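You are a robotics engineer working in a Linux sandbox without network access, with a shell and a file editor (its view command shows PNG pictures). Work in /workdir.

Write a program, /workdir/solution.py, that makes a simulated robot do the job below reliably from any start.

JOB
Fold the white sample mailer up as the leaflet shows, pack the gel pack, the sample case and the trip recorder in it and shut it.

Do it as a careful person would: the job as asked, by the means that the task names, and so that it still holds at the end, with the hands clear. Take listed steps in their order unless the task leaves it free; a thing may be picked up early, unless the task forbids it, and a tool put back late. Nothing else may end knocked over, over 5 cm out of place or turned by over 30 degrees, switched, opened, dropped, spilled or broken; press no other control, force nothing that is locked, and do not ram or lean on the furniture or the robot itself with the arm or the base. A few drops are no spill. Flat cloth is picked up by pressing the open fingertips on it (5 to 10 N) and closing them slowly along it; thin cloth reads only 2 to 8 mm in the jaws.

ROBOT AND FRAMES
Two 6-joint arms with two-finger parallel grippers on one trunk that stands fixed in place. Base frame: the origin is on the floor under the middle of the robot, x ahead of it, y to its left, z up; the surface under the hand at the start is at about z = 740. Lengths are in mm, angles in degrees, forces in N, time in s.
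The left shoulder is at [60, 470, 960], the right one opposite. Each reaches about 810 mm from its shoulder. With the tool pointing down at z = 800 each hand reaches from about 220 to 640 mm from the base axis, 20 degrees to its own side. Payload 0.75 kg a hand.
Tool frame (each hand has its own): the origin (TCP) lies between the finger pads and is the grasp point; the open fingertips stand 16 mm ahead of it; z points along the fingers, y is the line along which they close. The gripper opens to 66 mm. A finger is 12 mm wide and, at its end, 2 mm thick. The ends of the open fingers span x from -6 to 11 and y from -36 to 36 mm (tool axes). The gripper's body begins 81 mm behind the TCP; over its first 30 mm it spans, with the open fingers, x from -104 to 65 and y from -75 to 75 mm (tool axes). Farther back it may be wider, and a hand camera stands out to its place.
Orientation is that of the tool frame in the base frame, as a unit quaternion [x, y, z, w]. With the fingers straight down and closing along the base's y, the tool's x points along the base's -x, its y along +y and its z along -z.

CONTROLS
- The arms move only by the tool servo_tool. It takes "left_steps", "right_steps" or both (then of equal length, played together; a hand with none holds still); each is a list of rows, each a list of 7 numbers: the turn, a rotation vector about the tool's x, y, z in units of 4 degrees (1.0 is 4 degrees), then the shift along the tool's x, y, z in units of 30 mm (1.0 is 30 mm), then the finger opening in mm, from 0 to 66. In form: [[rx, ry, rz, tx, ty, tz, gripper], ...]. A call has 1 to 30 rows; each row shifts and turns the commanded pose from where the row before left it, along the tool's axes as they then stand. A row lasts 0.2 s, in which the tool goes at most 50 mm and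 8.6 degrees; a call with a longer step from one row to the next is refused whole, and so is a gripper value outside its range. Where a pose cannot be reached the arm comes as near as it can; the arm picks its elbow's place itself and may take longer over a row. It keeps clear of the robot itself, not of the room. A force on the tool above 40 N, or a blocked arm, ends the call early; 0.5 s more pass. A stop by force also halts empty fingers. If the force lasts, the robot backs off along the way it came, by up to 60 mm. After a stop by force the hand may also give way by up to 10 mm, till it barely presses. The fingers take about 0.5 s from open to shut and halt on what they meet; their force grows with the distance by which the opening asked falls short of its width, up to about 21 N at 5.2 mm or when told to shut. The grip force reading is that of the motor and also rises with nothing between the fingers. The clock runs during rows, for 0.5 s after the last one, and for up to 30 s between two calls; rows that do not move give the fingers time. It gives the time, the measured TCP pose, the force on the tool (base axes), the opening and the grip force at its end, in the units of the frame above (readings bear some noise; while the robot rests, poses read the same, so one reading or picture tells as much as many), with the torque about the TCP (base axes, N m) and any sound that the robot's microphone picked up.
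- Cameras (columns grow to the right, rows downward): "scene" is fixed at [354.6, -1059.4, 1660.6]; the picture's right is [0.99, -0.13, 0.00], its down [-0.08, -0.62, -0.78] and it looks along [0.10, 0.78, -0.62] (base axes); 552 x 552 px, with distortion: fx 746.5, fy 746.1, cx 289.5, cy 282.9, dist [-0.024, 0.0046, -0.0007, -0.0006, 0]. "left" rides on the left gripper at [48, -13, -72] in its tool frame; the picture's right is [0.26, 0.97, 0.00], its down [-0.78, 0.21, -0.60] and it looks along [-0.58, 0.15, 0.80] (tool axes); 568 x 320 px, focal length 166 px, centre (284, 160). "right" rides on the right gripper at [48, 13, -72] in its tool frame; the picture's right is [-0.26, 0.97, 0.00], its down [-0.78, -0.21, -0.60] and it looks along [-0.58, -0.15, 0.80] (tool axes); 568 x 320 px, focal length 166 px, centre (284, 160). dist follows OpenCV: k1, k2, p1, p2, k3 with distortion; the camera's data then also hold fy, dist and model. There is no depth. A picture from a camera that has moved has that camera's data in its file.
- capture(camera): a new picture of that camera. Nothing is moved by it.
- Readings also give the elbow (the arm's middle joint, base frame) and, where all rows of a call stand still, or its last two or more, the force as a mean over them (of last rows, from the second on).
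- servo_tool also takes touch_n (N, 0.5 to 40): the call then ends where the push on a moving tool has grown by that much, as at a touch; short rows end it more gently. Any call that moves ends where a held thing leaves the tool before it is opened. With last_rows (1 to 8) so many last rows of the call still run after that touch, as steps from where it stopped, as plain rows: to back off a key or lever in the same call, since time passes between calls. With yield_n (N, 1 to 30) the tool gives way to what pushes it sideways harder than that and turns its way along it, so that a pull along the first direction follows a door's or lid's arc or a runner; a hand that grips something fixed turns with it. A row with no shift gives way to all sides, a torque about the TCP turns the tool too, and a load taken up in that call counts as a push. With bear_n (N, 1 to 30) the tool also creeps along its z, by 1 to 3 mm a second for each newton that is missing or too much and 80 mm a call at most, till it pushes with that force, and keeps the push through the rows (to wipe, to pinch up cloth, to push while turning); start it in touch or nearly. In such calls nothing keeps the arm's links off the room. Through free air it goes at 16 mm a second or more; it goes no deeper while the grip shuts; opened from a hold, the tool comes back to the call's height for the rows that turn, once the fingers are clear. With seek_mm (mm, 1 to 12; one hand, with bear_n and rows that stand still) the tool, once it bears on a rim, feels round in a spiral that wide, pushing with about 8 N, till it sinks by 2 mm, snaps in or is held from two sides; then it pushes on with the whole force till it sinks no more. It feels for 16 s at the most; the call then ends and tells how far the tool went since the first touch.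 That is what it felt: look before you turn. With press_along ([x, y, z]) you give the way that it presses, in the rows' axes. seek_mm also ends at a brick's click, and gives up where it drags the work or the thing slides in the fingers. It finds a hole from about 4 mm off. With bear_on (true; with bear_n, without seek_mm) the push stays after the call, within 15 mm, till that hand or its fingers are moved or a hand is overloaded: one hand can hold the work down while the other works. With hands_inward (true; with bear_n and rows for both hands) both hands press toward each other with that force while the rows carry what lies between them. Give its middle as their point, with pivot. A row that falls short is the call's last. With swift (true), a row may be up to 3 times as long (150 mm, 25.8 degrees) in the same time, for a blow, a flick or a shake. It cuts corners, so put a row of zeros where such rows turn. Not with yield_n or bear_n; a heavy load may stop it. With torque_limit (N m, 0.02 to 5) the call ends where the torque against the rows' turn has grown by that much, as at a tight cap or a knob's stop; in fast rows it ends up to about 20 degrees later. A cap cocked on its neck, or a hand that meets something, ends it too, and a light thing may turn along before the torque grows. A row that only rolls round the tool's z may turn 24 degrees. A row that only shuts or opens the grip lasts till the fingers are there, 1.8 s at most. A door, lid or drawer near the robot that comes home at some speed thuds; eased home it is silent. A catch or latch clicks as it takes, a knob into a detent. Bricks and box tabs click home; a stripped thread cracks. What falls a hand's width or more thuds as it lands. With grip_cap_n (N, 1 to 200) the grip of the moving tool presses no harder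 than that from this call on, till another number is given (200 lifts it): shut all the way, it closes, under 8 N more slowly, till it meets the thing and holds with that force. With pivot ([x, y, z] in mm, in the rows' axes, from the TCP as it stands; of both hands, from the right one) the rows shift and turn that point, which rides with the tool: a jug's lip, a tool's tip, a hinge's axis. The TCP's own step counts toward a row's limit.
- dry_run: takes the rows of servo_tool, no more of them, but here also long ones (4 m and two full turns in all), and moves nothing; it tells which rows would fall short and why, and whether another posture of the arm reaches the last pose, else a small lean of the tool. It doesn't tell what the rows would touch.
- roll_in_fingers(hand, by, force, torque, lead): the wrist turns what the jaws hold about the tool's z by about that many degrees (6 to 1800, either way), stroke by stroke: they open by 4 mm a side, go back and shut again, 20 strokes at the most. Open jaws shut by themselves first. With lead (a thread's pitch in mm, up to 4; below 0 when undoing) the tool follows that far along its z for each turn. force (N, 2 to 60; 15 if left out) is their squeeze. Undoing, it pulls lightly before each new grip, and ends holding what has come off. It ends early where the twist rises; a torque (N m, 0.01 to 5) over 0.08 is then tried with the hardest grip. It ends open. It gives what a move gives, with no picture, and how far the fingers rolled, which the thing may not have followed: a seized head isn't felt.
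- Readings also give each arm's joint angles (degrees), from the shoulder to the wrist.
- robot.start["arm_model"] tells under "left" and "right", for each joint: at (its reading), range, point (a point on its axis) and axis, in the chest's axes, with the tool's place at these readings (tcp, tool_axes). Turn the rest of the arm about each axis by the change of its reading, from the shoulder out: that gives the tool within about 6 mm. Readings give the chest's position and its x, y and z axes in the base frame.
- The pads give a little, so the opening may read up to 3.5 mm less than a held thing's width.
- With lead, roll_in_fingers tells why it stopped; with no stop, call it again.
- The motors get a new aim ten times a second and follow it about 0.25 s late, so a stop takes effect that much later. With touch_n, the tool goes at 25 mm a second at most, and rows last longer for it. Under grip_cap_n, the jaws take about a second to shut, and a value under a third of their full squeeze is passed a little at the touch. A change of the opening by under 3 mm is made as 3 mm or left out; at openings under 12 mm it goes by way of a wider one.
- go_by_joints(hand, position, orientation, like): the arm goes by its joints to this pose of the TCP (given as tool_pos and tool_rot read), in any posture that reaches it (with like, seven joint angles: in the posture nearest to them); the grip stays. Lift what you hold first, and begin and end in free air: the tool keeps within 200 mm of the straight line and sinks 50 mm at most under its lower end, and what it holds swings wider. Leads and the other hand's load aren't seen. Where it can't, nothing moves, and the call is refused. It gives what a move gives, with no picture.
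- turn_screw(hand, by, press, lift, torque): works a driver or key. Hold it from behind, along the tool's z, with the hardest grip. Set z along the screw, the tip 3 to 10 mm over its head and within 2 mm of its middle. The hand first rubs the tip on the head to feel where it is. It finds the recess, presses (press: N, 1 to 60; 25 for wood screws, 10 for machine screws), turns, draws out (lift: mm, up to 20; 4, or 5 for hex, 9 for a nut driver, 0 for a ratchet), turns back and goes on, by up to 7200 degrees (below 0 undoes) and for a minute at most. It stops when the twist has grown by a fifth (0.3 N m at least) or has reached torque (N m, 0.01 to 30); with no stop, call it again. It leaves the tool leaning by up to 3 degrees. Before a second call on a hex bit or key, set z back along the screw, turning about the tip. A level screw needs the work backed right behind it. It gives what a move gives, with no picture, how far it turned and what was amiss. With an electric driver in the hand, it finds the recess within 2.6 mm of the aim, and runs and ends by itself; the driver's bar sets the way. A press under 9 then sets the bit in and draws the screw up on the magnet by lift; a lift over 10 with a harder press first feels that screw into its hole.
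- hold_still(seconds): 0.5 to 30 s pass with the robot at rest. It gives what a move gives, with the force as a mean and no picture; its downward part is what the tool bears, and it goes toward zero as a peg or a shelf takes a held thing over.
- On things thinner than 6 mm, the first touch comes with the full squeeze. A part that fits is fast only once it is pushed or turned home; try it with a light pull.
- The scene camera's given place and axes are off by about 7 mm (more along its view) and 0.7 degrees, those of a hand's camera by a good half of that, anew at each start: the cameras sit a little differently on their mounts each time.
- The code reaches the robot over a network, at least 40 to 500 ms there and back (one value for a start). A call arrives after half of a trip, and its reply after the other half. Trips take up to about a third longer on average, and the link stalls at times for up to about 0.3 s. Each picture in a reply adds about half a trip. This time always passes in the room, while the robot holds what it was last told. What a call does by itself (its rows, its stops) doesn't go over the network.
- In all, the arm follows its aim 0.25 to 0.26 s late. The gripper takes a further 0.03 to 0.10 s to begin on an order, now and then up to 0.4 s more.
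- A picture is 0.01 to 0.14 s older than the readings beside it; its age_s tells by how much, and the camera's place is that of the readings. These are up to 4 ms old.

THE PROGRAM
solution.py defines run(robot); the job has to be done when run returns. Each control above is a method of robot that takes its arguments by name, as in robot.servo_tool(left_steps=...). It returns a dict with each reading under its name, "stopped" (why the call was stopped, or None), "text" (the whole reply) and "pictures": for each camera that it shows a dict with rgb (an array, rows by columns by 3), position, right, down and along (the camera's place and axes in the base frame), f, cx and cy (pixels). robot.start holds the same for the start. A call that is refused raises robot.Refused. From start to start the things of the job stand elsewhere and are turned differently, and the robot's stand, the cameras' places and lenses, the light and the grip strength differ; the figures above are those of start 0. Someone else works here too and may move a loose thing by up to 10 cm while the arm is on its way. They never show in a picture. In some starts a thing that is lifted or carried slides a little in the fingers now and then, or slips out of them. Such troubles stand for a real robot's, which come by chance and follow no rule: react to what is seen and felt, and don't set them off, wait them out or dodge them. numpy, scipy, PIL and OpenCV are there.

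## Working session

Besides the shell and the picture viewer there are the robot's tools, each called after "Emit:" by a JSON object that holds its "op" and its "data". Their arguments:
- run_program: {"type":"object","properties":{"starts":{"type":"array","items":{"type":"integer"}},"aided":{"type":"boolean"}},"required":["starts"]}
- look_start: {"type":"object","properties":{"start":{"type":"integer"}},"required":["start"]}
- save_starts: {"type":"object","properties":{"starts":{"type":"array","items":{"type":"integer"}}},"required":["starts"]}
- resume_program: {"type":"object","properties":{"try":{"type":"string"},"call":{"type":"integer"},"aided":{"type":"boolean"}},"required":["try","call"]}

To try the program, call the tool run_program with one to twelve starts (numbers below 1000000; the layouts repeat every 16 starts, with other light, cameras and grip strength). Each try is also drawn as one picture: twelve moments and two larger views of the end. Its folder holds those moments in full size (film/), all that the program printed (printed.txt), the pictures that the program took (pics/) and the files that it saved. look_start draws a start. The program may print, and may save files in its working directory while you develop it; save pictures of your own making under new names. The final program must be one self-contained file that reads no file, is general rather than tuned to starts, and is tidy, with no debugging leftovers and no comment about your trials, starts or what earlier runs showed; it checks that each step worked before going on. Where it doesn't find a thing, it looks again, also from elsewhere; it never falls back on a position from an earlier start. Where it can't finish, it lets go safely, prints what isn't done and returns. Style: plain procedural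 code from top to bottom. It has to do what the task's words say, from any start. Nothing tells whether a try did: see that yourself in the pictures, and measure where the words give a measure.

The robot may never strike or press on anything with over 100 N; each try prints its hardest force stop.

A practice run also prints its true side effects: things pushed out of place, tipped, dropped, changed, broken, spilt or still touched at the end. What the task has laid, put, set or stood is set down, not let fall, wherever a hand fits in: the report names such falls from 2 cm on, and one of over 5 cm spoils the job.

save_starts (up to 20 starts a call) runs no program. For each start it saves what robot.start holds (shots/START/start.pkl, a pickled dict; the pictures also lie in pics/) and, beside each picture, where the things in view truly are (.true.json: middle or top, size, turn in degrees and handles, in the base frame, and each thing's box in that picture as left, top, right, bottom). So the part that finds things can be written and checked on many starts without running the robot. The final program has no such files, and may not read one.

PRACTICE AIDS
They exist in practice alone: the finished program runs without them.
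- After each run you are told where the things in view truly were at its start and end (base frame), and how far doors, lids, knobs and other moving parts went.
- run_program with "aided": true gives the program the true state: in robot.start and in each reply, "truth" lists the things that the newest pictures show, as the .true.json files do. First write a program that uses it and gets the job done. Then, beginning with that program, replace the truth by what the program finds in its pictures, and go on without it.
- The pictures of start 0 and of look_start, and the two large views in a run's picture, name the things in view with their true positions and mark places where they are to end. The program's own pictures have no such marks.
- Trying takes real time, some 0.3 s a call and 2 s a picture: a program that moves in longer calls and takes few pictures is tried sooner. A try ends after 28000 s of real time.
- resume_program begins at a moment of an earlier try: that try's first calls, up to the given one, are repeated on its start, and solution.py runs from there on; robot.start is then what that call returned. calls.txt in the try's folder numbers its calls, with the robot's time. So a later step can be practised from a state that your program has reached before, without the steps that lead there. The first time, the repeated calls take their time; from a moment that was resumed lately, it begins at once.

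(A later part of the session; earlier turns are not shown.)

```bash
cd /workdir; cat src/a_core.py
```

```text
"""Folds the sample mailer, packs it and shuts it.

Lengths are in mm, angles in degrees, forces in N. Poses are 4 x 4 matrices.
The mailer's frame has its origin under the middle of the floor, X along the
front wall and Y toward the lid.
"""
import re

import cv2
import numpy as np
from scipy.optimize import least_squares
from scipy.spatial.transform import Rotation

HANDS = ('left', 'right')
SIDE = {'left': 1, 'right': -1}
OTHER = {'left': 'right', 'right': 'left'}
TABLE = 740.0
EX, EY, EZ = np.eye(3)

S = {}  # what the program knows: the robot, its last reply, the arms, the mailer


class Trouble(Exception):
    """A step can't be finished."""


# ---------------------------------------------------------------- geometry

def sin(deg):
    return np.sin(np.radians(deg))


def cos(deg):
    return np.cos(np.radians(deg))


def wrap(deg, period=360):
    return (deg + period / 2) % period - period / 2


def unit(v):
    return np.array(v, float) / np.linalg.norm(v)


def heading(v):
    return np.degrees(np.arctan2(v[1], v[0]))


def level(deg):
    return np.array([cos(deg), sin(deg), 0.0])


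def turn(axis, deg):
    x, y, z = axis
    k = np.array([[0, -z, y], [z, 0, -x], [-y, x, 0]]) / np.linalg.norm(axis)
    return np.eye(3) + sin(deg) * k + (1 - cos(deg)) * k @ k


def turn_vector(R):
    return np.degrees(Rotation.from_matrix(R).as_rotvec())


def pose(R, p):
    T = np.eye(4)
    T[:3, :3], T[:3, 3] = R, p
    return T


def inverse(T):
    return pose(T[:3, :3].T, -T[:3, :3].T @ T[:3, 3])


def apply(T, points):
    return np.asarray(points, float) @ T[:3, :3].T + T[:3, 3]


def shifted(T, by):
    return pose(T[:3, :3], T[:3, 3] + by)


def twist(x, centre=(0, 0, 0)):
    """A shift x[:3] and a turn x[3:] about centre."""
    R = Rotation.from_rotvec(np.radians(x[3:6])).as_matrix()
    return pose(R, x[:3] + centre - R @ centre)


def difference(A, B):
    """The twist that leads from A to B, in A's axes."""
    D = inverse(A) @ B
    return np.r_[D[:3, 3], turn_vector(D[:3, :3])]


def axes(along, closing):
    """Tool axes with the fingers along one direction, closing along another."""
    z = unit(along)
    y = unit(closing - z * (z @ closing))
    return np.column_stack([np.cross(y, z), y, z])


def placed(R, point, on_tool):
    """The tool pose that puts the tool's point on_tool at point."""
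    return pose(R, np.asarray(point, float) - R @ np.asarray(on_tool, float))


def line(A, B, step=20, angle=5):
    """Poses from A (left out) to B."""
    d = difference(A, B)
    n = int(np.ceil(max(np.linalg.norm(d[:3]) / step, np.linalg.norm(d[3:]) / angle, 1)))
    return [A @ twist(d * (i + 1) / n) for i in range(n)]


# ---------------------------------------------------------------- the mailer's blank

def mirrored(points):
    return [(-x, y) for x, y in reversed(points)]


def both_halves(points):
    return points + mirrored(points)


def blank():
    """For each panel: its parent, a point and the axis of its crease, and its outline."""
    panels = {
        'floor': (None, (0, 0), (1, 0), both_halves([(91.5, -56.6), (91.5, 56.6)])),
        'front wall': ('floor', (0, -56.6), (-1, 0), both_halves([(92, -99.6), (92, -56.6)])),
        'wall top': ('front wall', (0, -99.6), (-1, 0), both_halves([(88.4, -106.6), (88.4, -99.6)])),
        'inner wall': ('wall top', (0, -106.6), (-1, 0), both_halves(
            [(32.5, -146), (35, -149), (66, -149), (68.5, -146), (86, -146), (88.4, -106.6)])),
        'back wall': ('floor', (0, 56.6), (1, 0), both_halves([(92, 56.6), (92, 99.7)])),
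        'lid': ('back wall', (0, 99.7), (1, 0), both_halves([(87, 99.7), (87, 202.7)])),
        'flap': ('lid', (0, 202.7), (1, 0), both_halves([(81.8, 202.7), (71.3, 236.6)]))}
    for s, name, flip in ((1, 'right ', list), (-1, 'left ', mirrored)):
        panels[name + 'side'] = ('floor', (91.5 * s, 0), (0, -s), flip(
            [(91.5, -53.3), (134.6, -53.3), (134.6, 53.3), (91.5, 53.3)]))
        panels[name + 'front ear'] = (name + 'side', (0, -53.3), (-1, 0), flip(
            [(94.5, -53.3), (94.5, -108.4), (123, -108.4), (132.3, -89), (132.5, -53.3)]))
        panels[name + 'back ear'] = (name + 'side', (0, 53.3), (1, 0), flip(
            [(94.5, 53.3), (132.5, 53.3), (132.4, 83), (122.5, 102.5), (94.5, 102.5)]))
        panels[name + 'wing'] = ('lid', (87 * s, 0), (0, -s), flip(
            [(87, 105.3), (95, 107), (101, 111.3), (112.5, 125), (122.2, 143), (122.2, 181), (87, 195.2)]))
    return panels


PANELS = blank()
CREASES = list(PANELS)[1:]
SLOT = [(31.8, -52), (31.8, -47.5), (68.7, -47.5), (68.7, -52)]
CARD = 3.0

# In the order of packing: length, width and height; the place across the mailer's floor;
# the range of hue and the least brightness of its colour; how saturated that may look.
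THINGS = {'gel pack': {'size': (79, 44, 22), 'place': -51, 'colour': (195, 227, 0.2), 'shades': (0.68, 0.55, 0.42, 0.8, 0.3)},
          'sample case': {'size': (78, 44, 24), 'place': 6, 'colour': (120, 176, 0.08), 'shades': (0.45, 0.3, 0.18)},
          'trip recorder': {'size': (68, 32, 18), 'place': 53, 'colour': (32, 80, 0.15), 'shades': (0.4, 0.25, 0.14)}}


# ---------------------------------------------------------------- what has to be estimated

def unknowns():
    """Where each unknown lies in the estimate, and how far off it may be at first."""
    parts = {'mailer': [300, 300, 180], 'scene': [6, 6, 14, 0.6, 0.6, 0.6]}
    for hand in HANDS:
        parts[hand, 'joints'] = [1.2, 0.8, 0.8, 2.5, 2.5, 2.5]
        parts[hand, 'stand'] = [6, 4, 3, 0.4, 0.4, 0.1]
        parts[hand, 'camera'] = [4, 4, 8, 0.3, 0.3, 0.3]
        parts[hand, 'rest'] = [0.7, 0.7, 0.7, 0.15, 0.15, 0.15]
    parts.update({name: [0.1] for name in CREASES})
    ends = np.cumsum([len(v) for v in parts.values()])
    at = {key: np.arange(end - len(v), end) for (key, v), end in zip(parts.items(), ends)}
    return at, np.concatenate(list(parts.values()))


AT, SPREAD = unknowns()


def believe(key, value, spread):
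    """Drops what was known of an unknown and takes a new guess for it."""
    at = AT[key]
    S['x'][at] = value
    S['P'][at, :] = S['P'][:, at] = 0
    S['P'][at, at] = np.square(spread)


def mailer(x=None):
    px, py, yaw = (S['x'] if x is None else x)[AT['mailer']]
    return pose(turn(EZ, yaw), [px, py, TABLE])


def angle_of(panel):
    return S['x'][AT[panel][0]]


def panel_poses(x):
    """What carries each panel from the flat blank to where it stands, in the mailer's frame."""
    poses = {'floor': np.eye(4)}
    for name in CREASES:
        parent, point, axis, _ = PANELS[name]
        R, p = turn([*axis, 0], x[AT[name][0]]), np.array([*point, CARD / 2])
        poses[name] = poses[parent] @ pose(R, p - R @ p)
    return poses


def given_pose(picture):
    R = np.column_stack([picture['right'], picture['down'], picture['along']])
    return pose(Rotation.from_matrix(R).as_matrix(), picture['position'])


# ---------------------------------------------------------------- arms

JOINTS = [0, 1, 3, 4, 5, 6]
LOWEST = np.array([-170, -100, 8, -165, 10, -170])
HIGHEST = np.array([170, 68, 170, 165, 122, 170])
FRICTION = np.array([0.14, 0.68, 0.43, 0.2, 0.22, 0.1])     # degrees of lag
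STIFFNESS = np.array([1350, 4600, 6000, 700, 1850, 400])    # N mm per degree
DROOP = np.array([0, -0.15, 0, 0, 0, 0])
CHEST = np.array([0, 0, 960.0])


def forward(hand, q):
    """The tool's pose by the arm's model, and its change per degree of each joint."""
    model = S[hand]['model']
    R, t, columns = np.eye(3), CHEST, []
    for angle, k in zip(q, JOINTS):
        axis, point = unit(model['axis'][k]), np.array(model['point'][k])
        columns.append((R @ axis, R @ point + t))
        Q = turn(axis, angle - model['at'][k])
        t, R = t + R @ (point - Q @ point), R @ Q
    T = pose(R @ S[hand]['tool axes'], R @ model['tcp'] + t)
    a, p = np.array(columns).transpose(1, 0, 2)
    return T, np.vstack([np.radians(np.cross(a, T[:3, 3] - p).T), a.T])


def shoulder(hand):
    return CHEST + S[hand]['model']['point'][1]


def backward(hand, T, q):
    """Joint angles near q for a pose by the model, and how far they miss it."""
    q, weight = np.array(q, float), np.array([1, 1, 1, 3.5, 3.5, 3.5])
    for _ in range(30):
        C, J = forward(hand, q)
        miss = weight * np.r_[T[:3, 3] - C[:3, 3], turn_vector(T[:3, :3] @ C[:3, :3].T)]
        if np.linalg.norm(miss) < 0.02:
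            break
        J = J * weight[:, None]
        step = np.linalg.solve(J.T @ J + 1e-3 * np.eye(6), J.T @ miss)
        q += step * min(1, 25 / np.abs(step).max())
    return q, np.linalg.norm(miss)


def true_pose(hand, q, x=None):
    """Where the tool truly is at these joint readings, by the estimate x."""
    x = S['x'] if x is None else x
    return (twist(x[AT[hand, 'stand']], shoulder(hand)) @ forward(hand, q + x[AT[hand, 'joints']])[0]
            @ twist(x[AT[hand, 'rest']]))


def joints_for(hand, T, near):
    """The joint readings at which the tool truly is at T, or None."""
    stand, offsets, rest = (S['x'][AT[hand, part]] for part in ('stand', 'joints', 'rest'))
    q, miss = backward(hand, inverse(twist(stand, shoulder(hand))) @ T @ inverse(twist(rest)), near + offsets)
    q = q - offsets
    return q if miss < 0.5 and np.all(q > LOWEST) and np.all(q < HIGHEST) else None


def posture_for(hand, T):
    """Joint readings for T with the elbow up and the wrist bent down, or None."""
    wrist = T[:3, 3] - 200 * T[:3, 2] - shoulder(hand)
    if np.linalg.norm(wrist) > 604:
        return None
    for roll in (0, 120, -120):
        seed = np.array([-SIDE[hand] * heading(wrist), 20, 80, 0, 70, roll])
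        q = joints_for(hand, T, seed)
        if q is not None:
            return q
    return None


def read_pose(hand):
    reply = S['reply']
    return pose(Rotation.from_quat(reply[hand + '_tool_rot']).as_matrix(), reply[hand + '_tool_pos'])


def read_joints(hand):
    return backward(hand, read_pose(hand), np.array(S['reply'][hand + '_joint angles'])[JOINTS])[0]


def where(hand, on_tool=None):
    """The tool's pose as it stands, or the place of a point of it."""
    T = true_pose(hand, read_joints(hand))
    return T if on_tool is None else apply(T, on_tool)


def aim(hand):
    """The pose that the hand was last sent to."""
    return true_pose(hand, S[hand]['q'])


def begin(robot):
    S.update(robot=robot, reply=robot.start, things={}, room=600, clicks=0, hold=0, x=np.zeros(len(SPREAD)), P=np.diag(SPREAD ** 2))
    for hand in HANDS:
        model = robot.start['arm_model'][hand]
        S[hand] = {'model': model, 'gap': 66.0, 'force': np.zeros(3), 'trips': 0, 'taken': None,
                   'tool axes': Rotation.from_matrix(np.array(model['tool_axes']).T).as_matrix()}
        S[hand].update(command=read_pose(hand), q=read_joints(hand),
                       mount=inverse(read_pose(hand)) @ given_pose(robot.start['pictures'][hand]))


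def listen(reply):
    """Counts the clicks of the mailer's tabs."""
    S['clicks'] += str(reply.get('heard')).count('click')
    return reply


def give(hand, q, force):
    """How far the joints give when the fingertips press with that force."""
    return np.degrees(forward(hand, q)[1][:3].T @ force) / STIFFNESS


def drive(plans, rest=2, lead=1):
    """Plays, for each hand, a list of (joint readings, force to press with, finger gap).

    The joints are soft, so each command leads by what friction and that force
    take. Returns False if the robot stopped the move.
    """
    commands = {}
    count = max(len(plan) for plan in plans.values()) + rest
    for hand, plan in plans.items():
        arm, sense, commands[hand] = S[hand], np.zeros(6), []
        for i in range(count):
            q, force, gap = plan[min(i, len(plan) - 1)]
            push, before = give(hand, q, force), give(hand, arm['q'], arm['force'])
            sense = np.clip(sense + (q + push - arm['q'] - before) / 0.08, -1, 1) * (i < count - 1 or rest == 0)
            commands[hand].append((forward(hand, q + lead * FRICTION * sense + DROOP + push)[0], gap))
            arm.update(q=q, force=force, gap=gap)
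    return play(commands)


def play(commands):
    """Sends the hands through their lists of (commanded pose, finger gap)."""
    rows, source = {hand: [] for hand in commands}, []
    for i, aims in enumerate(zip(*commands.values())):
        parts = max(len(line(S[hand]['command'], T, 48, 8.4)) for hand, (T, _) in zip(commands, aims))
        source += [i] * parts
        for hand, (T, gap) in zip(commands, aims):
            for left in range(parts, 0, -1):
                d = difference(S[hand]['command'], T) / left
                rows[hand].append([*map(float, np.r_[d[3:] / 4, d[:3] / 30]), float(gap)])
                S[hand]['command'] = S[hand]['command'] @ twist(d)
    for i in range(0, len(source), 30):
        S['reply'] = listen(S['robot'].servo_tool(**{hand + '_steps': r[i:i + 30] for hand, r in rows.items()}))
        if S['reply']['stopped']:
            for hand in HANDS:
                S[hand].update(command=read_pose(hand), trips=0)
            slip = re.search(r'row (\d+).*left the tool', S['reply']['stopped'])
            if slip:
                done = source[min(i + int(slip[1]), len(source)) - 1]
                return play({hand: aims[done + 1:] or aims[-1:] for hand, aims in commands.items()})
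            for hand in HANDS:
                S[hand].update(q=read_joints(hand), force=np.zeros(3))
            return False
    return True


def take_bearings(hand):
    """At rest in free air, corrects the tally of the commands by where the arm has got to."""
    arm = S[hand]
    arm['trips'] += 1
    miss = difference(forward(hand, arm['q'])[0], read_pose(hand))
    if np.linalg.norm(miss[:3]) > 8: dbg('   miss', hand, miss)  #D
    arm['command'] = arm['command'] @ twist(miss * max(1 / arm['trips'], 0.4, 1 - 6 / np.linalg.norm(miss[:3])))


def plan_for(hand, poses, force=(0, 0, 0), gap=None):
    """A plan through the poses; force and gap are one value or one for each pose."""
    forces = np.broadcast_to(np.array(force, float), (len(poses), 3))
    gaps = np.broadcast_to(S[hand]['gap'] if gap is None else gap, len(poses))
    q, plan = S[hand]['q'], []
    for T, f, g in zip(poses, forces, gaps):
        q = joints_for(hand, T, q)
        if q is None:
            raise Trouble(f'the {hand} hand does not reach {T[:3, 3].round()}')
        plan.append((q, f, g))
    return plan


def follow(hand, poses, force=(0, 0, 0), gap=None, rest=2):
    return drive({hand: plan_for(hand, poses, force, gap)}, rest)


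def move(hand, T, force=(0, 0, 0), gap=None, step=20, rest=2):
    return follow(hand, line(aim(hand), T, step), force, gap, rest)


def travel(goals, gaps=None):
    """Swings one hand or both through free air, joint by joint, to their goal poses."""
    plans = {}
    for hand, T in goals.items():
        q0, q1 = S[hand]['q'], posture_for(hand, T)
        if q1 is None:
            raise Trouble(f'the {hand} hand does not reach {T[:3, 3].round()}')
        gap = (gaps or {}).get(hand, S[hand]['gap'])
        marks = [true_pose(hand, q) for q in np.linspace(q0, q1, 6)]
        size = np.sum([np.abs(np.linalg.norm(difference(A, B).reshape(2, 3), axis=1))
                       for A, B in zip(marks, marks[1:])], axis=0)
        n = int(max(size[0] / 30, size[1] / 5.5)) + 2
        plans[hand] = []
        for share in (1 - cos(np.linspace(0, 180, n + 1)[1:])) / 2:
            q = q0 + (q1 - q0) * share
            C = true_pose(hand, q)
            sag = marks[0][2, 3] + (T[2, 3] - marks[0][2, 3]) * share - C[2, 3]
            raised = joints_for(hand, shifted(C, sag * EZ), q) if sag > 1 else None
            plans[hand].append((q if raised is None else raised, np.zeros(3), gap))
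    if not drive(plans):
        raise Trouble('an arm met something on its way')
    for hand in goals:
        take_bearings(hand)
```

```bash
cd /workdir; cat src/b_vision.py; cat src/z_dev.py
```

```text
# ---------------------------------------------------------------- pictures

def take(camera):
    return view_of(camera, listen(S['robot'].capture(camera=camera))['pictures'][camera])


def view_of(camera, picture):
    """A picture with what is needed to measure in it."""
    view = dict(picture, camera=camera)
    red = picture['rgb'][:, :, 0].astype(np.float32)
    view['light'] = np.log(cv2.GaussianBlur(red, (0, 0), 0.7) + 25)
    dark = (picture['rgb'].mean(2) < 0.25 * np.percentile(picture['rgb'].mean(2), 88)).astype(np.uint8)
    if camera in HANDS:
        tool = given_pose(picture) @ inverse(S[camera]['mount'])
        view['q'] = backward(camera, tool, read_joints(camera))[0]
        dark *= about_hands(view)
    dark = cv2.morphologyEx(dark, cv2.MORPH_OPEN, np.ones((5, 5), np.uint8))
    view['robot'] = cv2.dilate(dark, np.ones((7, 7), np.uint8)).astype(np.float32)
    return view


def about_hands(view):
    """The part of a picture in which a hand may show."""
    rows, columns = np.indices(view['light'].shape, np.float32)
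    rays = np.dstack([columns - view['cx'], rows - view['cy'], np.full_like(rows, view['f'])])
    rays /= np.linalg.norm(rays, axis=2, keepdims=True)
    near = np.zeros(rows.shape, bool)
    for hand in HANDS:
        half = S['reply'][hand + '_finger_gap'] / 2
        balls = [(4, s * (half + 1 + 0.25 * d), 12 - d, 11 + 0.55 * d) for s in (1, -1) for d in (0, 8, 18, 30, 45, 60)]
        if hand == view['camera']:
            T = inverse(S[hand]['mount'] @ twist(S['x'][AT[hand, 'camera']]))
            balls += [(-30, y, -60, 50) for y in (-70, 0, 70)]
        else:
            T = inverse(camera_pose(view)) @ where(hand)
            balls += [(0, 0, -90, 90), (-80, 0, -120, 60), (0, 0, -180, 70)]
        for *centre, radius in balls:
            centre = apply(T, centre).astype(np.float32)
            near |= rays @ centre > np.sqrt(max(centre @ centre - radius ** 2, 0))
    return near


def camera_pose(view, x=None):
    x, camera = S['x'] if x is None else x, view['camera']
    if camera == 'scene':
        return given_pose(view) @ twist(x[AT['scene']])
    return true_pose(camera, view['q'], x) @ S[camera]['mount'] @ twist(x[AT[camera, 'camera']])


def project(view, points):
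    """Pixels of points given in the camera's frame."""
    depth = np.maximum(points[..., 2], 1e-3)
    a, b = points[..., 0] / depth, points[..., 1] / depth
    if 'dist' in view:
        k1, k2, p1, p2, k3 = view['dist']
        r = np.minimum(a * a + b * b, 2)
        a, b = a * k + 2 * p1 * a * b + p2 * (r + 2 * a * a), b * k + p1 * (r + 2 * b * b) + 2 * p2 * a * b
    return np.stack([view['f'] * a + view['cx'], view.get('fy', view['f']) * b + view['cy']], -1)


def under_pixel(view, pixel, height):
    """The point at that height over the table which a pixel shows, and its depth."""
    camera = camera_pose(view)
    ray = camera[:3, :3] @ [*(pixel - [view['cx'], view['cy']]) / view['f'], 1]
    depth = (TABLE + height - camera[2, 3]) / min(ray[2], -1e-6)
    return camera[:3, 3] + depth * ray, depth


def sample(image, pixels, outside=None):
    pixels = np.clip(pixels, -9999, 9999).astype(np.float32)
    border = cv2.BORDER_REPLICATE if outside is None else cv2.BORDER_CONSTANT
    return cv2.remap(image, pixels[..., 0], pixels[..., 1], cv2.INTER_LINEAR, borderMode=border,
                     borderValue=outside or 0)


def across(view, points, along, outward):
    """Pixels of edge points, and unit vectors along and outward across the edge there."""
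    pixels = project(view, points)
    t = project(view, points + 0.5 * along) - pixels
    t /= np.linalg.norm(t, axis=1, keepdims=True) + 1e-9
    n = t[:, ::-1] * [1, -1]
    n *= np.where(((project(view, points + 0.5 * outward) - pixels) * n).sum(1) < 0, -1, 1)[:, None]
    return pixels, t, n


def steps_across(view, pixels, t, n, offsets):
    """How much the light falls going outward, at each offset across each edge point."""
    spots = pixels[:, None] + offsets[..., None] * n[:, None]
    fall = 0
    for along in (-1, 0, 1):
        inner, outer = (np.exp(sample(view['light'], spots + along * t[:, None] + s * n[:, None])) for s in (-1, 1))
        fall = fall + (inner - outer) / 3
    return fall / np.exp(sample(view['light'], spots)).max(1, keepdims=True), spots


def best_offsets(score, offsets, reach):
    """The strongest near peak of each row of scores: its offset and its height."""
    peak = np.zeros_like(score, bool)
    peak[:, 1:-1] = (score[:, 1:-1] >= score[:, :-2]) & (score[:, 1:-1] > score[:, 2:])
    merit = np.minimum(score, 0.25) * np.exp(-0.5 * (offsets / (0.8 * reach)) ** 2) + 0.1 * score
    k, i = np.clip(np.argmax(np.where(peak, merit, -1), 1), 1, len(offsets) - 2), np.arange(len(score))
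    a, b, c = score[i, k - 1], score[i, k], score[i, k + 1]
    return offsets[k] + 0.25 * np.clip((a - c) / np.minimum(a - 2 * b + c, -1e-6), -1, 1), b * peak[i, k]


def refine(x, keys, misfit, scale, noise):
    """Steps from x toward the estimate that agrees best with the pixel misfits and with what is known."""
    at = np.concatenate([AT[key] for key in keys])
    r = misfit(x)
    J = np.zeros((len(r), len(x)))
    for i in at:
        J[:, i] = (misfit(x + 0.01 * (np.arange(len(x)) == i)) - r) / 0.01
    known, start = np.linalg.inv(S['P']), x
    for _ in range(4):
        now = r + J @ (x - start)
        weight = 1 / (1 + (now / scale) ** 2) ** 2 / noise ** 2
        P = np.linalg.inv(known + J.T @ (J * weight[:, None]))
        x = x - P @ (J.T @ (weight * now) + known @ (x - S['x']))
    return x, (P + P.T) / 2


# ---------------------------------------------------------------- the fingers in the hand's picture

def finger_edges():
    """Points on the outline of the open fingers' ends, with the way along and the way out."""
    rows = []
    for s in (1, -1):
        rows += [([x, 33 * s, 16], EX, EZ) for x in np.linspace(1, 7, 8)]
        for x, back, out in ((9.1, [0.19, 0.46 * s, -1], EX), (-1.1, [-0.32, 0.08 * s, -1], -EX)):
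            rows += [(np.add([x, 33 * s, 16], np.multiply(k, back)), back, out) for k in np.linspace(3, 18, 8)]
    return np.array(rows).transpose(1, 0, 2)


def find_fingers(view):
    """Learns from the open fingers' outline how the camera sits on the hand."""
    hand, at = view['camera'], AT[view['camera'], 'camera']
    points, along, outward = finger_edges()

    def seen_from(x):
        return inverse(S[hand]['mount'] @ twist(x[at]))

    x = S['x'].copy()
    T = seen_from(x)
    n = across(view, apply(T, points), along @ T[:3, :3].T, outward @ T[:3, :3].T)[2]
    shifts = np.stack(np.meshgrid(np.arange(-14, 15.), np.arange(-14, 15.), np.arange(-24, 25., 2)), -1).reshape(-1, 3)
    pixels = project(view, apply(T, points) - shifts[:, None])
    rise = sample(view['light'], pixels + 1.5 * n) - sample(view['light'], pixels - 1.5 * n)
    x[at[:3]] += shifts[np.argmax(np.minimum(rise, 0.6).sum(1))]
    for reach in (3, 2):
        T = seen_from(x)
        pixels, t, n = across(view, apply(T, points), along @ T[:3, :3].T, outward @ T[:3, :3].T)
        offsets = np.arange(-reach, reach + 0.1, 0.5)
        offset, strength = best_offsets(-steps_across(view, pixels, t, n, offsets[None])[0], offsets, reach)
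        found, good = pixels + offset[:, None] * n, strength > 0.15

        def misfit(x):
            return ((project(view, apply(seen_from(x), points)) - found) * n).sum(1)[good]

        x, P = refine(x, [(hand, 'camera')], misfit, 0.4 * reach, 0.8)
    if np.sum(np.abs(misfit(x)) < 0.8) < 0.7 * len(points):
        return False
    S.update(x=x, P=P)
    return True


# ---------------------------------------------------------------- the mailer in a picture

def inside(points, outline):
    a = np.array(outline, float)
    b = np.roll(a, -1, 0)
    x, y = points[:, :1], points[:, 1:2]
    crossing = (b[:, 0] - a[:, 0]) * (y - a[:, 1]) / (b[:, 1] - a[:, 1] + 1e-12) + a[:, 0]
    return (((a[:, 1] > y) != (b[:, 1] > y)) & (x < crossing)).sum(1) % 2 == 1


def edge_table():
    """Points along the blank's edges: panel, place, way along, way out, and what lies next to it."""
    rows = []
    for index, (name, (parent, _, _, outline)) in enumerate(PANELS.items()):
        for loop in [outline] + ([SLOT, mirrored(SLOT)] if name == 'floor' else []):
            for a, b in zip(np.array(loop, float), np.roll(loop, -1, 0)):
                length = np.linalg.norm(b - a)
                along = (b - a) / length
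                out = along[::-1] * [1, -1]
                for s in np.arange(2 + length % 4 / 2, length - 1.9, 4):
                    p = a + s * along
                    near = [[n for n in PANELS if inside((p + d * out)[None], PANELS[n][3])[0]] for d in (1, 3, 5)]
                    crease = loop is outline and near[0]
                    if not crease or near[0] == [parent]:
                        rows.append([index, *p, CARD / 2, *along, 0, *out, 0, bool(crease), any(near)])
    rows = np.array(rows)
    return {'panel': rows[:, 0].astype(int), 'point': rows[:, 1:4], 'along': rows[:, 4:7], 'out': rows[:, 7:10],
            'crease': rows[:, 10] > 0, 'narrow': rows[:, 11] > 0}


EDGES = edge_table()


def edge_frames(view, x):
    """For each panel, what carries its points on the flat blank into the camera's frame."""
    seen = inverse(camera_pose(view, x)) @ mailer(x)
    return np.array([seen @ T for T in panel_poses(x).values()])


def carried(frames, vectors, shift=1):
    return np.einsum('nij,nj->ni', frames[:, :3, :3], vectors) + shift * frames[:, :3, 3]


def hidden(frames, points, panel):
    """Which points, given in the camera's frame, lie behind another panel."""
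    behind = np.zeros(len(points), bool)
    for index, (T, (_, _, _, outline)) in enumerate(zip(frames, PANELS.values())):
        eye, local = inverse(T)[:3, 3], apply(inverse(T), points)
        face = CARD * (eye[2] > CARD / 2)
        share = (face - eye[2]) / (local[:, 2] - eye[2] + 1e-9)
        hit = eye + share[:, None] * (local - eye)
        behind |= (panel != index) & (share > 0) & (np.abs(local[:, 2] - face) > 0.5) & (share < 1) & inside(hit, outline)
    return behind


def family(panels):
    """Which edge points belong to these panels or to those that hang on them."""
    names = list(panels)
    for name in CREASES:
        names += [name] * (PANELS[name][0] in names)
    return np.isin(EDGES['panel'], [list(PANELS).index(name) for name in names])


def edges_in(view, x, chosen):
    """The chosen edge points that the estimate x lets the camera see, and how they lie in its frame and its picture."""
    edges = {key: column[chosen] for key, column in EDGES.items()}
    frames, panel = edge_frames(view, x), edges['panel']
    own = frames[panel]
    lying = np.array([T[2, 2] > 0.97 and abs(apply(T, [*PANELS[n][1], 0])[2]) < 4 for n, T in panel_poses(x).items()])
    bent = np.array([False] + [abs(x[AT[n][0]]) > 35 for n in CREASES])
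    facing = np.sign(-(carried(own, edges['point']) * own[:, :3, 2]).sum(1))
    local = edges['point'] + np.outer(facing, EZ) * CARD / 2
    points = carried(own, local)
    pixels, t, n = across(view, points, carried(own, edges['along'], 0), carried(own, edges['out'], 0))
    thickness = ((project(view, points - CARD * facing[:, None] * own[:, :3, 2]) - pixels) * n).sum(1)
    edges.update(lying=lying[panel], local=local, point=points, pixel=pixels, t=t, n=n, thickness=thickness)
    seen = (points[:, 2] > 25) & (bent[panel] | ~edges['crease']) & ~hidden(frames, points, panel)
    return {key: column[seen] for key, column in edges.items()}


def match_edges(view, x, reach, chosen):
    """Looks for the chosen edge points within reach pixels of where x puts them.

    Returns the pixel misfits of the ones that it finds, as a function of the
    estimate, and how clear each of those is that should be in view.
    """
    edges = edges_in(view, x, chosen & ~(EDGES['narrow'] & (reach > 5)))
    pixels, t, n, lying = (edges[key] for key in ('pixel', 't', 'n', 'lying'))
    if len(pixels) == 0:
        return None, np.zeros(0)
    offsets = np.arange(-reach - 0.5, reach + 0.6, 0.5)
    fall, spots = steps_across(view, pixels, t, n, offsets[None])
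    rim = steps_across(view, pixels, t, n, offsets + np.maximum(edges['thickness'], 0)[:, None])[0]
    score = np.where(lying[:, None], fall, (np.abs(fall) + np.abs(rim)) * 0.7)
    score[sample(view['robot'], spots, 1) > 0.3] = 0
    offset, strength = best_offsets(score, offsets, reach)
    shown = sample(view['robot'], pixels[None], 1)[0] < 0.3
    good = shown & (strength > 0.04)
    found = pixels + offset[:, None] * n
    view['dbg'] = (shown, good, pixels)  #D

    def misfit(x):
        at = project(view, carried(edge_frames(view, x)[edges['panel'][good]], edges['local'][good]))
        return ((at - found[good]) * n[good]).sum(1) * np.where(lying[good], 1, 0.5)

    return misfit, strength[shown]


def track(view, x, reaches, without=()):
    """Fits the estimate to the mailer's edges. Returns it, and for each edge point in view how clearly it fits."""
    camera = view['camera']
    keys = ['mailer'] + [n for n in CREASES if S['P'][AT[n][0], AT[n][0]] > 0.05 and n not in without]
    keys += ['scene'] if camera == 'scene' else [(camera, part) for part in ('joints', 'stand', 'camera', 'rest')]
    for reach in reaches:
        misfit, strength = match_edges(view, x, reach, ~family(without))
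        if np.sum(strength > 0.04) < 20:
            return x, S['P'], np.zeros(20)
        x, P = refine(x, keys, misfit, 0.25 * reach, 0.5 * reach)
    fits = np.zeros(len(strength))
    fits[strength > 0.04] = np.abs(misfit(x)) < 0.8
    return x, P, fits * np.clip(strength / 0.25, 0, 1)


def measure_angle(view, x, panel, unsure):
    """The angle of a panel at which its edges show best, or None; the unsure panels are left out.

    Seen edge-on, its edge would lie on the line of its crease, so that counts for less.
    """
    chosen = family([panel]) & ~family(unsure) & ~EDGES['crease']
    angles, scores = np.arange(-45 if 'ear' in panel else 0, 120, 2.5), []
    for angle in angles:
        trial = x.copy()
        trial[AT[panel]] = angle
        strength = match_edges(view, trial, 1, chosen)[1]
        eye = inverse(edge_frames(view, trial)[list(PANELS).index(panel)])[:3, 3] - [*PANELS[panel][1], CARD / 2]
        edge_on = 'ear' not in panel and abs(eye[2]) < 0.16 * np.linalg.norm(np.cross(eye, [*PANELS[panel][2], 0]))
        scores.append(np.sum(np.minimum(strength, 0.3) - 0.08) * (0.4 if edge_on else 1))
    view.setdefault('scan', {})[panel] = angles, np.array(scores)  #D
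    best = np.argmax(np.convolve(scores, [0.5, 1, 0.5], 'same') - ((angles - x[AT[panel]]) / 60) ** 2)
    return angles[best] if scores[best] > 0.8 else None


def edge_maps(view):
    """For eight directions, where the light falls that way; and for eight more, where it changes either way."""
    down, right = np.gradient(view['light'])
    falls = np.array([np.clip(-right * cos(a) - down * sin(a) - 0.4 * np.abs(down * cos(a) - right * sin(a)), 0, 0.05)
                      for a in range(0, 360, 45)], np.float32) * (1 - view['robot'])
    blur = 1.5 if view['camera'] == 'scene' else 2.5
    maps = [*falls, *(0.7 * (falls + np.roll(falls, 4, 0)))]
    return np.pad([cv2.GaussianBlur(m, (0, 0), blur) - 0.6 * cv2.GaussianBlur(m, (0, 0), 4 * blur) for m in maps],
                  ((0, 0), (1, 1), (1, 1)))


def search(view, far, swing, without):
    """Tries the mailer at all places within far mm and swing degrees of the estimate. Returns the best ones."""
    maps, chosen, x = edge_maps(view), ~family(without) & ~EDGES['narrow'], S['x'].copy()
    ticks = np.arange(-far, far + 1, 5.0)
    shifts = np.stack(np.meshgrid(ticks, ticks, [0]), -1).reshape(-1, 3)
    shifts = shifts[np.linalg.norm(shifts, axis=1) < 1.15 * far]
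    moves, scores, places = (shifts @ camera_pose(view)[:3, :3]).astype(np.float32), [], []
    for yaw in x[AT['mailer'][2]] + np.arange(-swing, swing + 1, 4):
        x[AT['mailer'][2]] = yaw
        edges = {key: column[::3] for key, column in edges_in(view, x, chosen).items()}
        way = np.round(heading(edges['n'].T) / 45).astype(int) % 8 + 8 * ~edges['lying']
        pixels = project(view, edges['point'].astype(np.float32) + moves[:, None]) + 1.5
        columns, rows = np.clip(pixels, 0, np.array(maps.shape[:0:-1]) - 1).astype(int).transpose(2, 0, 1)
        scores.append(maps[way, rows, columns].sum(1))
        places.append(x[AT['mailer']] + shifts)
    scores, places, best = np.concatenate(scores), np.vstack(places), []
    for _ in range(4):
        best.append(places[np.argmax(scores)])
        scores[np.abs(wrap(places - best[-1], np.array([9999, 9999, 360]))).max(1) < 14] = -np.inf
    return best


def locate(view, area=None, panels=(), least=0.3):
    """Finds the mailer in a view and learns from it, if its edges fit at least so clearly.

    It is looked for at the estimate and in the area of so many mm and degrees round that.
    The panels named may stand at any angle; they have to show, but for the ears on a side.
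    """
    if view['camera'] in HANDS:
        believe((view['camera'], 'rest'), 0, SPREAD[AT[view['camera'], 'rest']])
    results = []
    for start in [S['x'][AT['mailer']]] + (search(view, *area, panels) if area else []):
        x = S['x'].copy()
        x[AT['mailer']] = start
        results.append(track(view, x, (4, 3, 2, 2) if view['camera'] == 'scene' else (12, 8, 5, 3, 2, 2), panels))
    x, P, fits = max(results, key=lambda result: np.sum(result[2] - 0.25))
    view['res'] = [(round(float(r[2].mean()), 2), len(r[2])) for r in results]  #D
    if fits.mean() < least or np.mean(fits > 0) < 0.5 or np.sum(fits > 0) < 40:
        return False
    if panels:
        for i, panel in enumerate(panels):
            angle = measure_angle(view, x, panel, panels[i + 1:])
            if angle is not None:
                x[AT[panel]] = angle
                believe(panel, angle, 4)
            elif i == 0 or 'ear' not in panel:
                return False
        x, P, _ = track(view, x, (2, 2))
    S.update(x=x, P=P)
    return True


def table_map(view, image, middle, half, step, outside=None):
    """An image of the view redrawn as seen from above: x grows along the rows' index, y along the columns'."""
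    ticks = np.arange(-half, half + 0.1, step)
    grid = np.stack(np.meshgrid(middle[0] + ticks, middle[1] + ticks, [TABLE], indexing='ij'), -1)[:, :, 0]
    points = apply(inverse(camera_pose(view)), grid)
    pixels = np.where(points[..., 2:] > 20, project(view, points), -9999)
    return sample(image, pixels, outside), grid


def leaflet_foot(view):
    """How far ahead the table is free before the leaflet begins, or None if the view doesn't show it."""
    light, grid = table_map(view, view['light'], [720, 0], 120, 3)
    robot = table_map(view, view['robot'], [720, 0], 120, 3, outside=1)[0] > 0.1
    rise = np.clip(np.where(robot[4:] | robot[:-4], 0, light[4:] - light[:-4]), -0.25, 0.25)
    columns = np.arange(rise.shape[1])
    lines = [np.round(row + slope * (columns - columns.mean())).astype(int)
             for row in range(len(rise)) for slope in np.arange(-0.25, 0.26, 0.025)]
    lines = [rows for rows in lines if 0 <= rows.min() and rows.max() < len(rise)]
    scores = np.array([rise[rows, columns].mean() for rows in lines])
    view['res'] = scores.max()  #D
    if scores.max() < 0.1:
        return None
    return min(grid[rows.min() + 2, 0, 0] for rows, score in zip(lines, scores) if score > 0.7 * scores.max())


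# ---------------------------------------------------------------- the things in a picture

WAYS = np.array([level(a)[:2] for a in range(0, 360, 3)])


def corners_of(name):
    """The corners of a thing's box, a little cut, in its own frame: x along it, z up from its foot."""
    length, width, height = THINGS[name]['size']
    return np.array([(sx * (length / 2 - cut), sy * (width / 2 - 2 + cut), z)
                     for sx in (1, -1) for sy in (1, -1) for cut in (0, 2) for z in (1, height - 0.5)])


def patches(view, name, saturation):
    """The outlines of the patches that have the thing's colour, the largest first."""
    first, last, brightness = THINGS[name]['colour']
    hsv = cv2.cvtColor(cv2.GaussianBlur(view['rgb'].astype(np.float32) / 255, (0, 0), 0.6), cv2.COLOR_RGB2HSV)
    mask = cv2.inRange(hsv, (first, saturation, brightness), (last, 1, 1))
    mask = cv2.morphologyEx(mask, cv2.MORPH_OPEN, np.ones((3, 3), np.uint8))
    loops = cv2.findContours(mask, cv2.RETR_EXTERNAL, cv2.CHAIN_APPROX_NONE)[0]
    return [loop[:, 0] for loop in sorted(loops, key=cv2.contourArea, reverse=True) if len(loop) > 12]


def fit_thing(view, name, points, start, free):
    """Moves the thing from the pose start, along and about its free axes, till its outline runs round the points.

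    Returns the pose and how well it agrees, from 0 to 1.
    """
    seen, corners = inverse(camera_pose(view)), corners_of(name)
    hull = cv2.convexHull(points.astype(np.float32))[:, 0]
    rim = np.vstack([np.linspace(a, b, int(np.linalg.norm(b - a)) + 1, False) for a, b in zip(hull, np.roll(hull, -1, 0))])
    rim = rim[::len(rim) // 120 + 1]
    bare = sample(cv2.erode(1 - view['robot'], np.ones((3, 3)), borderValue=0), rim[None], 0)[0] > 0.7

    def moved(x):
        return start @ twist(np.eye(6)[free].T @ x, corners.mean(0))

    def misfit(x):
        outside = (rim @ WAYS.T - (project(view, apply(seen @ moved(x), corners)) @ WAYS.T).max(0)).max(1) + 0.5
        return np.r_[np.where(bare, outside, np.maximum(outside, 0)), x / 25]

    x = least_squares(misfit, np.zeros(3), loss='soft_l1', x_scale=5, max_nfev=40).x
    area = cv2.contourArea(cv2.convexHull(project(view, apply(seen @ moved(x), corners)).astype(np.float32)))
    close = np.abs(misfit(x)[:len(rim)]) < 1 + 0.025 * np.sqrt(area)
    filled = cv2.contourArea(hull) / area
    return moved(x), close.mean() * min(filled / 0.8, 1.1 / max(filled, 0.1), 1) * min(bare.mean() / 0.6, 1)


def spot_thing(view, name):
    """The thing's pose on the table, if the view shows it. Glare pales its colour, so paler shades are tried too."""
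    found = [(None, 0.72)]
    for saturation in THINGS[name]['shades']:
        loops, tried = patches(view, name, saturation), []
        for loop in loops[:12]:
            middle = loop.mean(0)
            (x, y, _), depth = under_pixel(view, middle, 15)
            near = [i for i, o in enumerate(loops) if np.linalg.norm(o.mean(0) - middle) < 75 * view['f'] / depth]
            if 170 < x < 820 and abs(y) < 560 and near not in tried:
                tried.append(near)
                found += [fit_thing(view, name, np.vstack([loops[i] for i in near]), pose(turn(EZ, yaw), [x, y, TABLE]), [0, 1, 5])
                          for yaw in (0, 60, 120)]
        if max(agreement for _, agreement in found) > 0.92:
            break
    view['res'] = max(q for _, q in found[1:] + [(0, 0)])  #D
    return max(found, key=lambda result: result[1])[0]

# ---- dev only
import pickle, time, glob, os
np.set_printoptions(precision=1,suppress=True,linewidth=200)
LOG=[]; LAST={}; DBG=[]; TRUE={}; MOCK=False; CHEAT=False
def dbg(*a): DBG.append(' '.join(str(b) for b in a))
def say(*a): dbg(*a); print(*a)
class Spy:
    def __init__(s,robot,n=0): s.r=robot; s.n=n; s.start=robot.start; s.Refused=robot.Refused; s.tag=''; s.note(robot.start)
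    def note(s,r):
        for t in r.get('truth') or []: TRUE[t['name']]=dict(t,n=s.n)
        if r.get('truth'): TRUE['_']=r['truth']
    def __getattr__(s,k):
        f=getattr(s.r,k)
        def g(**kw):
            s.n+=1; r=f(**kw); s.note(r)
            if r.get('stopped'): say(s.n,'STOP',r['stopped'][:90],who())
            odd=[x for x in (r.get('text') or '').split('\n') if x.strip() and x.split(':')[0] not in r and k!='capture']
            if odd and not r.get('stopped'): dbg(s.n,'TEXT',' / '.join(odd)[:300],who())
            if r.get('heard'): say(s.n,'HEARD',repr(r['heard']),who())
            if k=='capture':
                c=kw['camera']
                LOG.append(dict(cam=c,tag=who(),pic=r['pictures'][c],truth=r.get('truth'),angles=tangles(),B=trueB(),r={a:b for a,b in S['reply'].items() if a not in('pictures','truth')},n=s.n,S=state()))
            return r
        return g
def who():
    import inspect
    names=[f.function for f in inspect.stack(0)]
    return '<'.join([n for n in names[:names.index('main') if 'main' in names else None] if n not in('who','g','play','drive','follow','work','braced','take','<lambda>','dsurvey','steps')][:3])
def state():
    import copy
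    return copy.deepcopy({k:v for k,v in S.items() if k not in('robot','reply')})
def savelog(): pickle.dump(LOG,open('log.pkl','wb')); open('dbg.txt','w').write('\n'.join(DBG)+'\n')
def snap(c): return S['robot'].capture(camera=c)['pictures'][c]
def mark(name):
    pickle.dump((S['robot'].n,state(),dict(TRUE)),open('mark_%s.pkl'%name,'wb')); dbg('MARK',name,S['robot'].n,'t=%d'%S['reply']['time_s']); MARKS.append('%s:%d'%(name,S['robot'].n))
MARKS=[]
def restore(robot,path):
    n,st,*t=pickle.load(open(path,'rb')); S.update(things={},clicks=0,room=700); S.update(st); TRUE.update(*t); S.update(robot=Spy(robot,n),reply=robot.start); [S[h].setdefault('taken',None) for h in HANDS]
SHORT={'left side':'sL','right side':'sR','left front ear':'feL','right front ear':'feR','left back ear':'beL','right back ear':'beR','front wall':'front','wall top':'top','inner wall':'inner','back wall':'back','lid':'lid','left lid wing':'wL','right lid wing':'wR','lid flap':'flap'}
LONG={v:k.replace('lid wing','wing').replace('lid flap','flap') for k,v in SHORT.items()}
def tangles(): return {SHORT[n[20:]]:t['now'] for n,t in TRUE.items() if 'now' in t}
def tbox():
    t=TRUE.get('white sample mailer')
    return t and (t['centre'],t['yaw'],t['tilt'])
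def trueB():
    T={t['name'][20:]:t for t in TRUE.get('_',[]) if t['name'].startswith('white')}
    m=TRUE.get('white sample mailer')
    if m is None: return None
    a=np.radians(m['yaw']); B=pose(turn(EZ,m['yaw']),[*m['centre'][:2],740])
    piv={'back wall':(0,56.6),'front wall':(0,-56.6),'left side':(-91.5,0),'right side':(91.5,0)}; A=tangles()
    if abs(A.get('lid',9))+abs(A.get('back',9))<3: piv['lid flap']=(0,202.7); piv['lid']=(0,99.7);piv['left lid wing']=(-87,151.4);piv['right lid wing']=(87,151.4)
    A=[piv[k] for k in piv if k in T]; Bq=[T[k]['pivot'][:2] for k in piv if k in T]
    if len(A)>1:
        A=np.array(A,float);Bq=np.array(Bq,float); a0=A-A.mean(0); b0=Bq-Bq.mean(0)
        num=(a0[:,0]*b0[:,1]-a0[:,1]*b0[:,0]).sum()+8000*np.sin(a); den=(a0*b0).sum()+8000*np.cos(a); a=np.arctan2(num,den)
        B[:3,:3]=turn(EZ,np.degrees(a)); B[:2,3]=Bq.mean(0)-B[:2,:2]@A.mean(0)
    return B
def sh(h,on=(0,0,16),tag='',B=None):
    B=mailer() if B is None else B; r=S['reply']; I=inverse(B)
    on=np.array(on,float); f=lambda v:' '.join('%.1f'%a for a in v); t=tbox(); A=tangles()
    ch={k:v for k,v in A.items() if abs(v-LAST.get(k,0))>0.9}; LAST.update(ch)
    dbg(S['robot'].n,tag,h[0],'w',f(apply(I@aim(h),on)),'| at',f(apply(I,where(h,on))),'| F',' '.join('%d'%a for a in I[:3,:3]@np.array(r[h+'_wrist_force'])),'g%.1f'%r[h+'_grip_force'],'|',t and '%d %d %d t%d'%(*t[0][:2],t[1],t[2]),' '.join('%s=%.1f'%kv for kv in ch.items()))
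def cheat():
    B=trueB(); believe('mailer',[*B[:2,3],heading(B[:3,0])],[1,1,0.5])
    for k,v in tangles().items(): believe(LONG[k],v,2 if abs(v)>2 else .1)
def errors():
    B=trueB()
    if B is None: return 'est %s %s'%(S['x'][AT['mailer']],{k:round(angle_of(n)) for k,n in LONG.items() if abs(angle_of(n))>2})
    d=difference(B,mailer())
    return 'err %.1f %.1f %.1f '%(d[0],d[1],d[5])+' '.join('%s %d/%d'%(k,angle_of(LONG[k]),v) for k,v in tangles().items() if abs(angle_of(LONG[k])-v)>2.5)
_survey=survey; _locate=locate; _spot=spot_thing
def survey(hand,*panels,**kw):
    n=len(LOG)
    try: _survey(hand,*panels,**kw)
    finally:
        for l in LOG[n:]: l['panels']=panels
        dbg(S['robot'].n,'survey',hand[0],*panels,errors())
def locate(view,far=(),panels=(),least=0.3):
    ok=_locate(view,far,panels,least)
    if not ok or far or 'calibrate' in who(): dbg(S['robot'].n,'locate',view['camera'],far,ok,view['res'],errors())
    return ok
def spot_thing(view,name):
    P=_spot(view,name); t=TRUE.get(name)
    dbg(S['robot'].n,'spot',view['camera'],name,'q%.2f'%view['res'],None if P is None else (P[:2,3],round(heading(P[:3,0]))),t and (t['centre'],t['yaw']+90,t['tilt']))
    return P
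STEPS=[('cal',calibrate),('clear',clear_table),('sides',fold_sides),('ears',fold_ears),('rolled',fold_front),('open',lambda:attempt(raise_back,'left')),('flap',fold_wings_and_flap),
       ('gel',lambda:attempt(pack,'gel pack')),('sample',lambda:attempt(pack,'sample case')),('trip',lambda:attempt(pack,'trip recorder')),('shut',lambda:attempt(shut,'left'))]
full=run
def steps(after=None,last='shut'):
    names=[n for n,_ in STEPS]
    for n,f in STEPS[names.index(after)+1 if after else 0:names.index(last)+1]:
        f(); mark(n)
def run(robot):
    try: main(robot)
    except Exception as e:
        import traceback; say('EXC',repr(e),[(f.name,f.lineno) for f in traceback.extract_tb(e.__traceback__)][2:])
    finally: savelog(); print(*MARKS)
```

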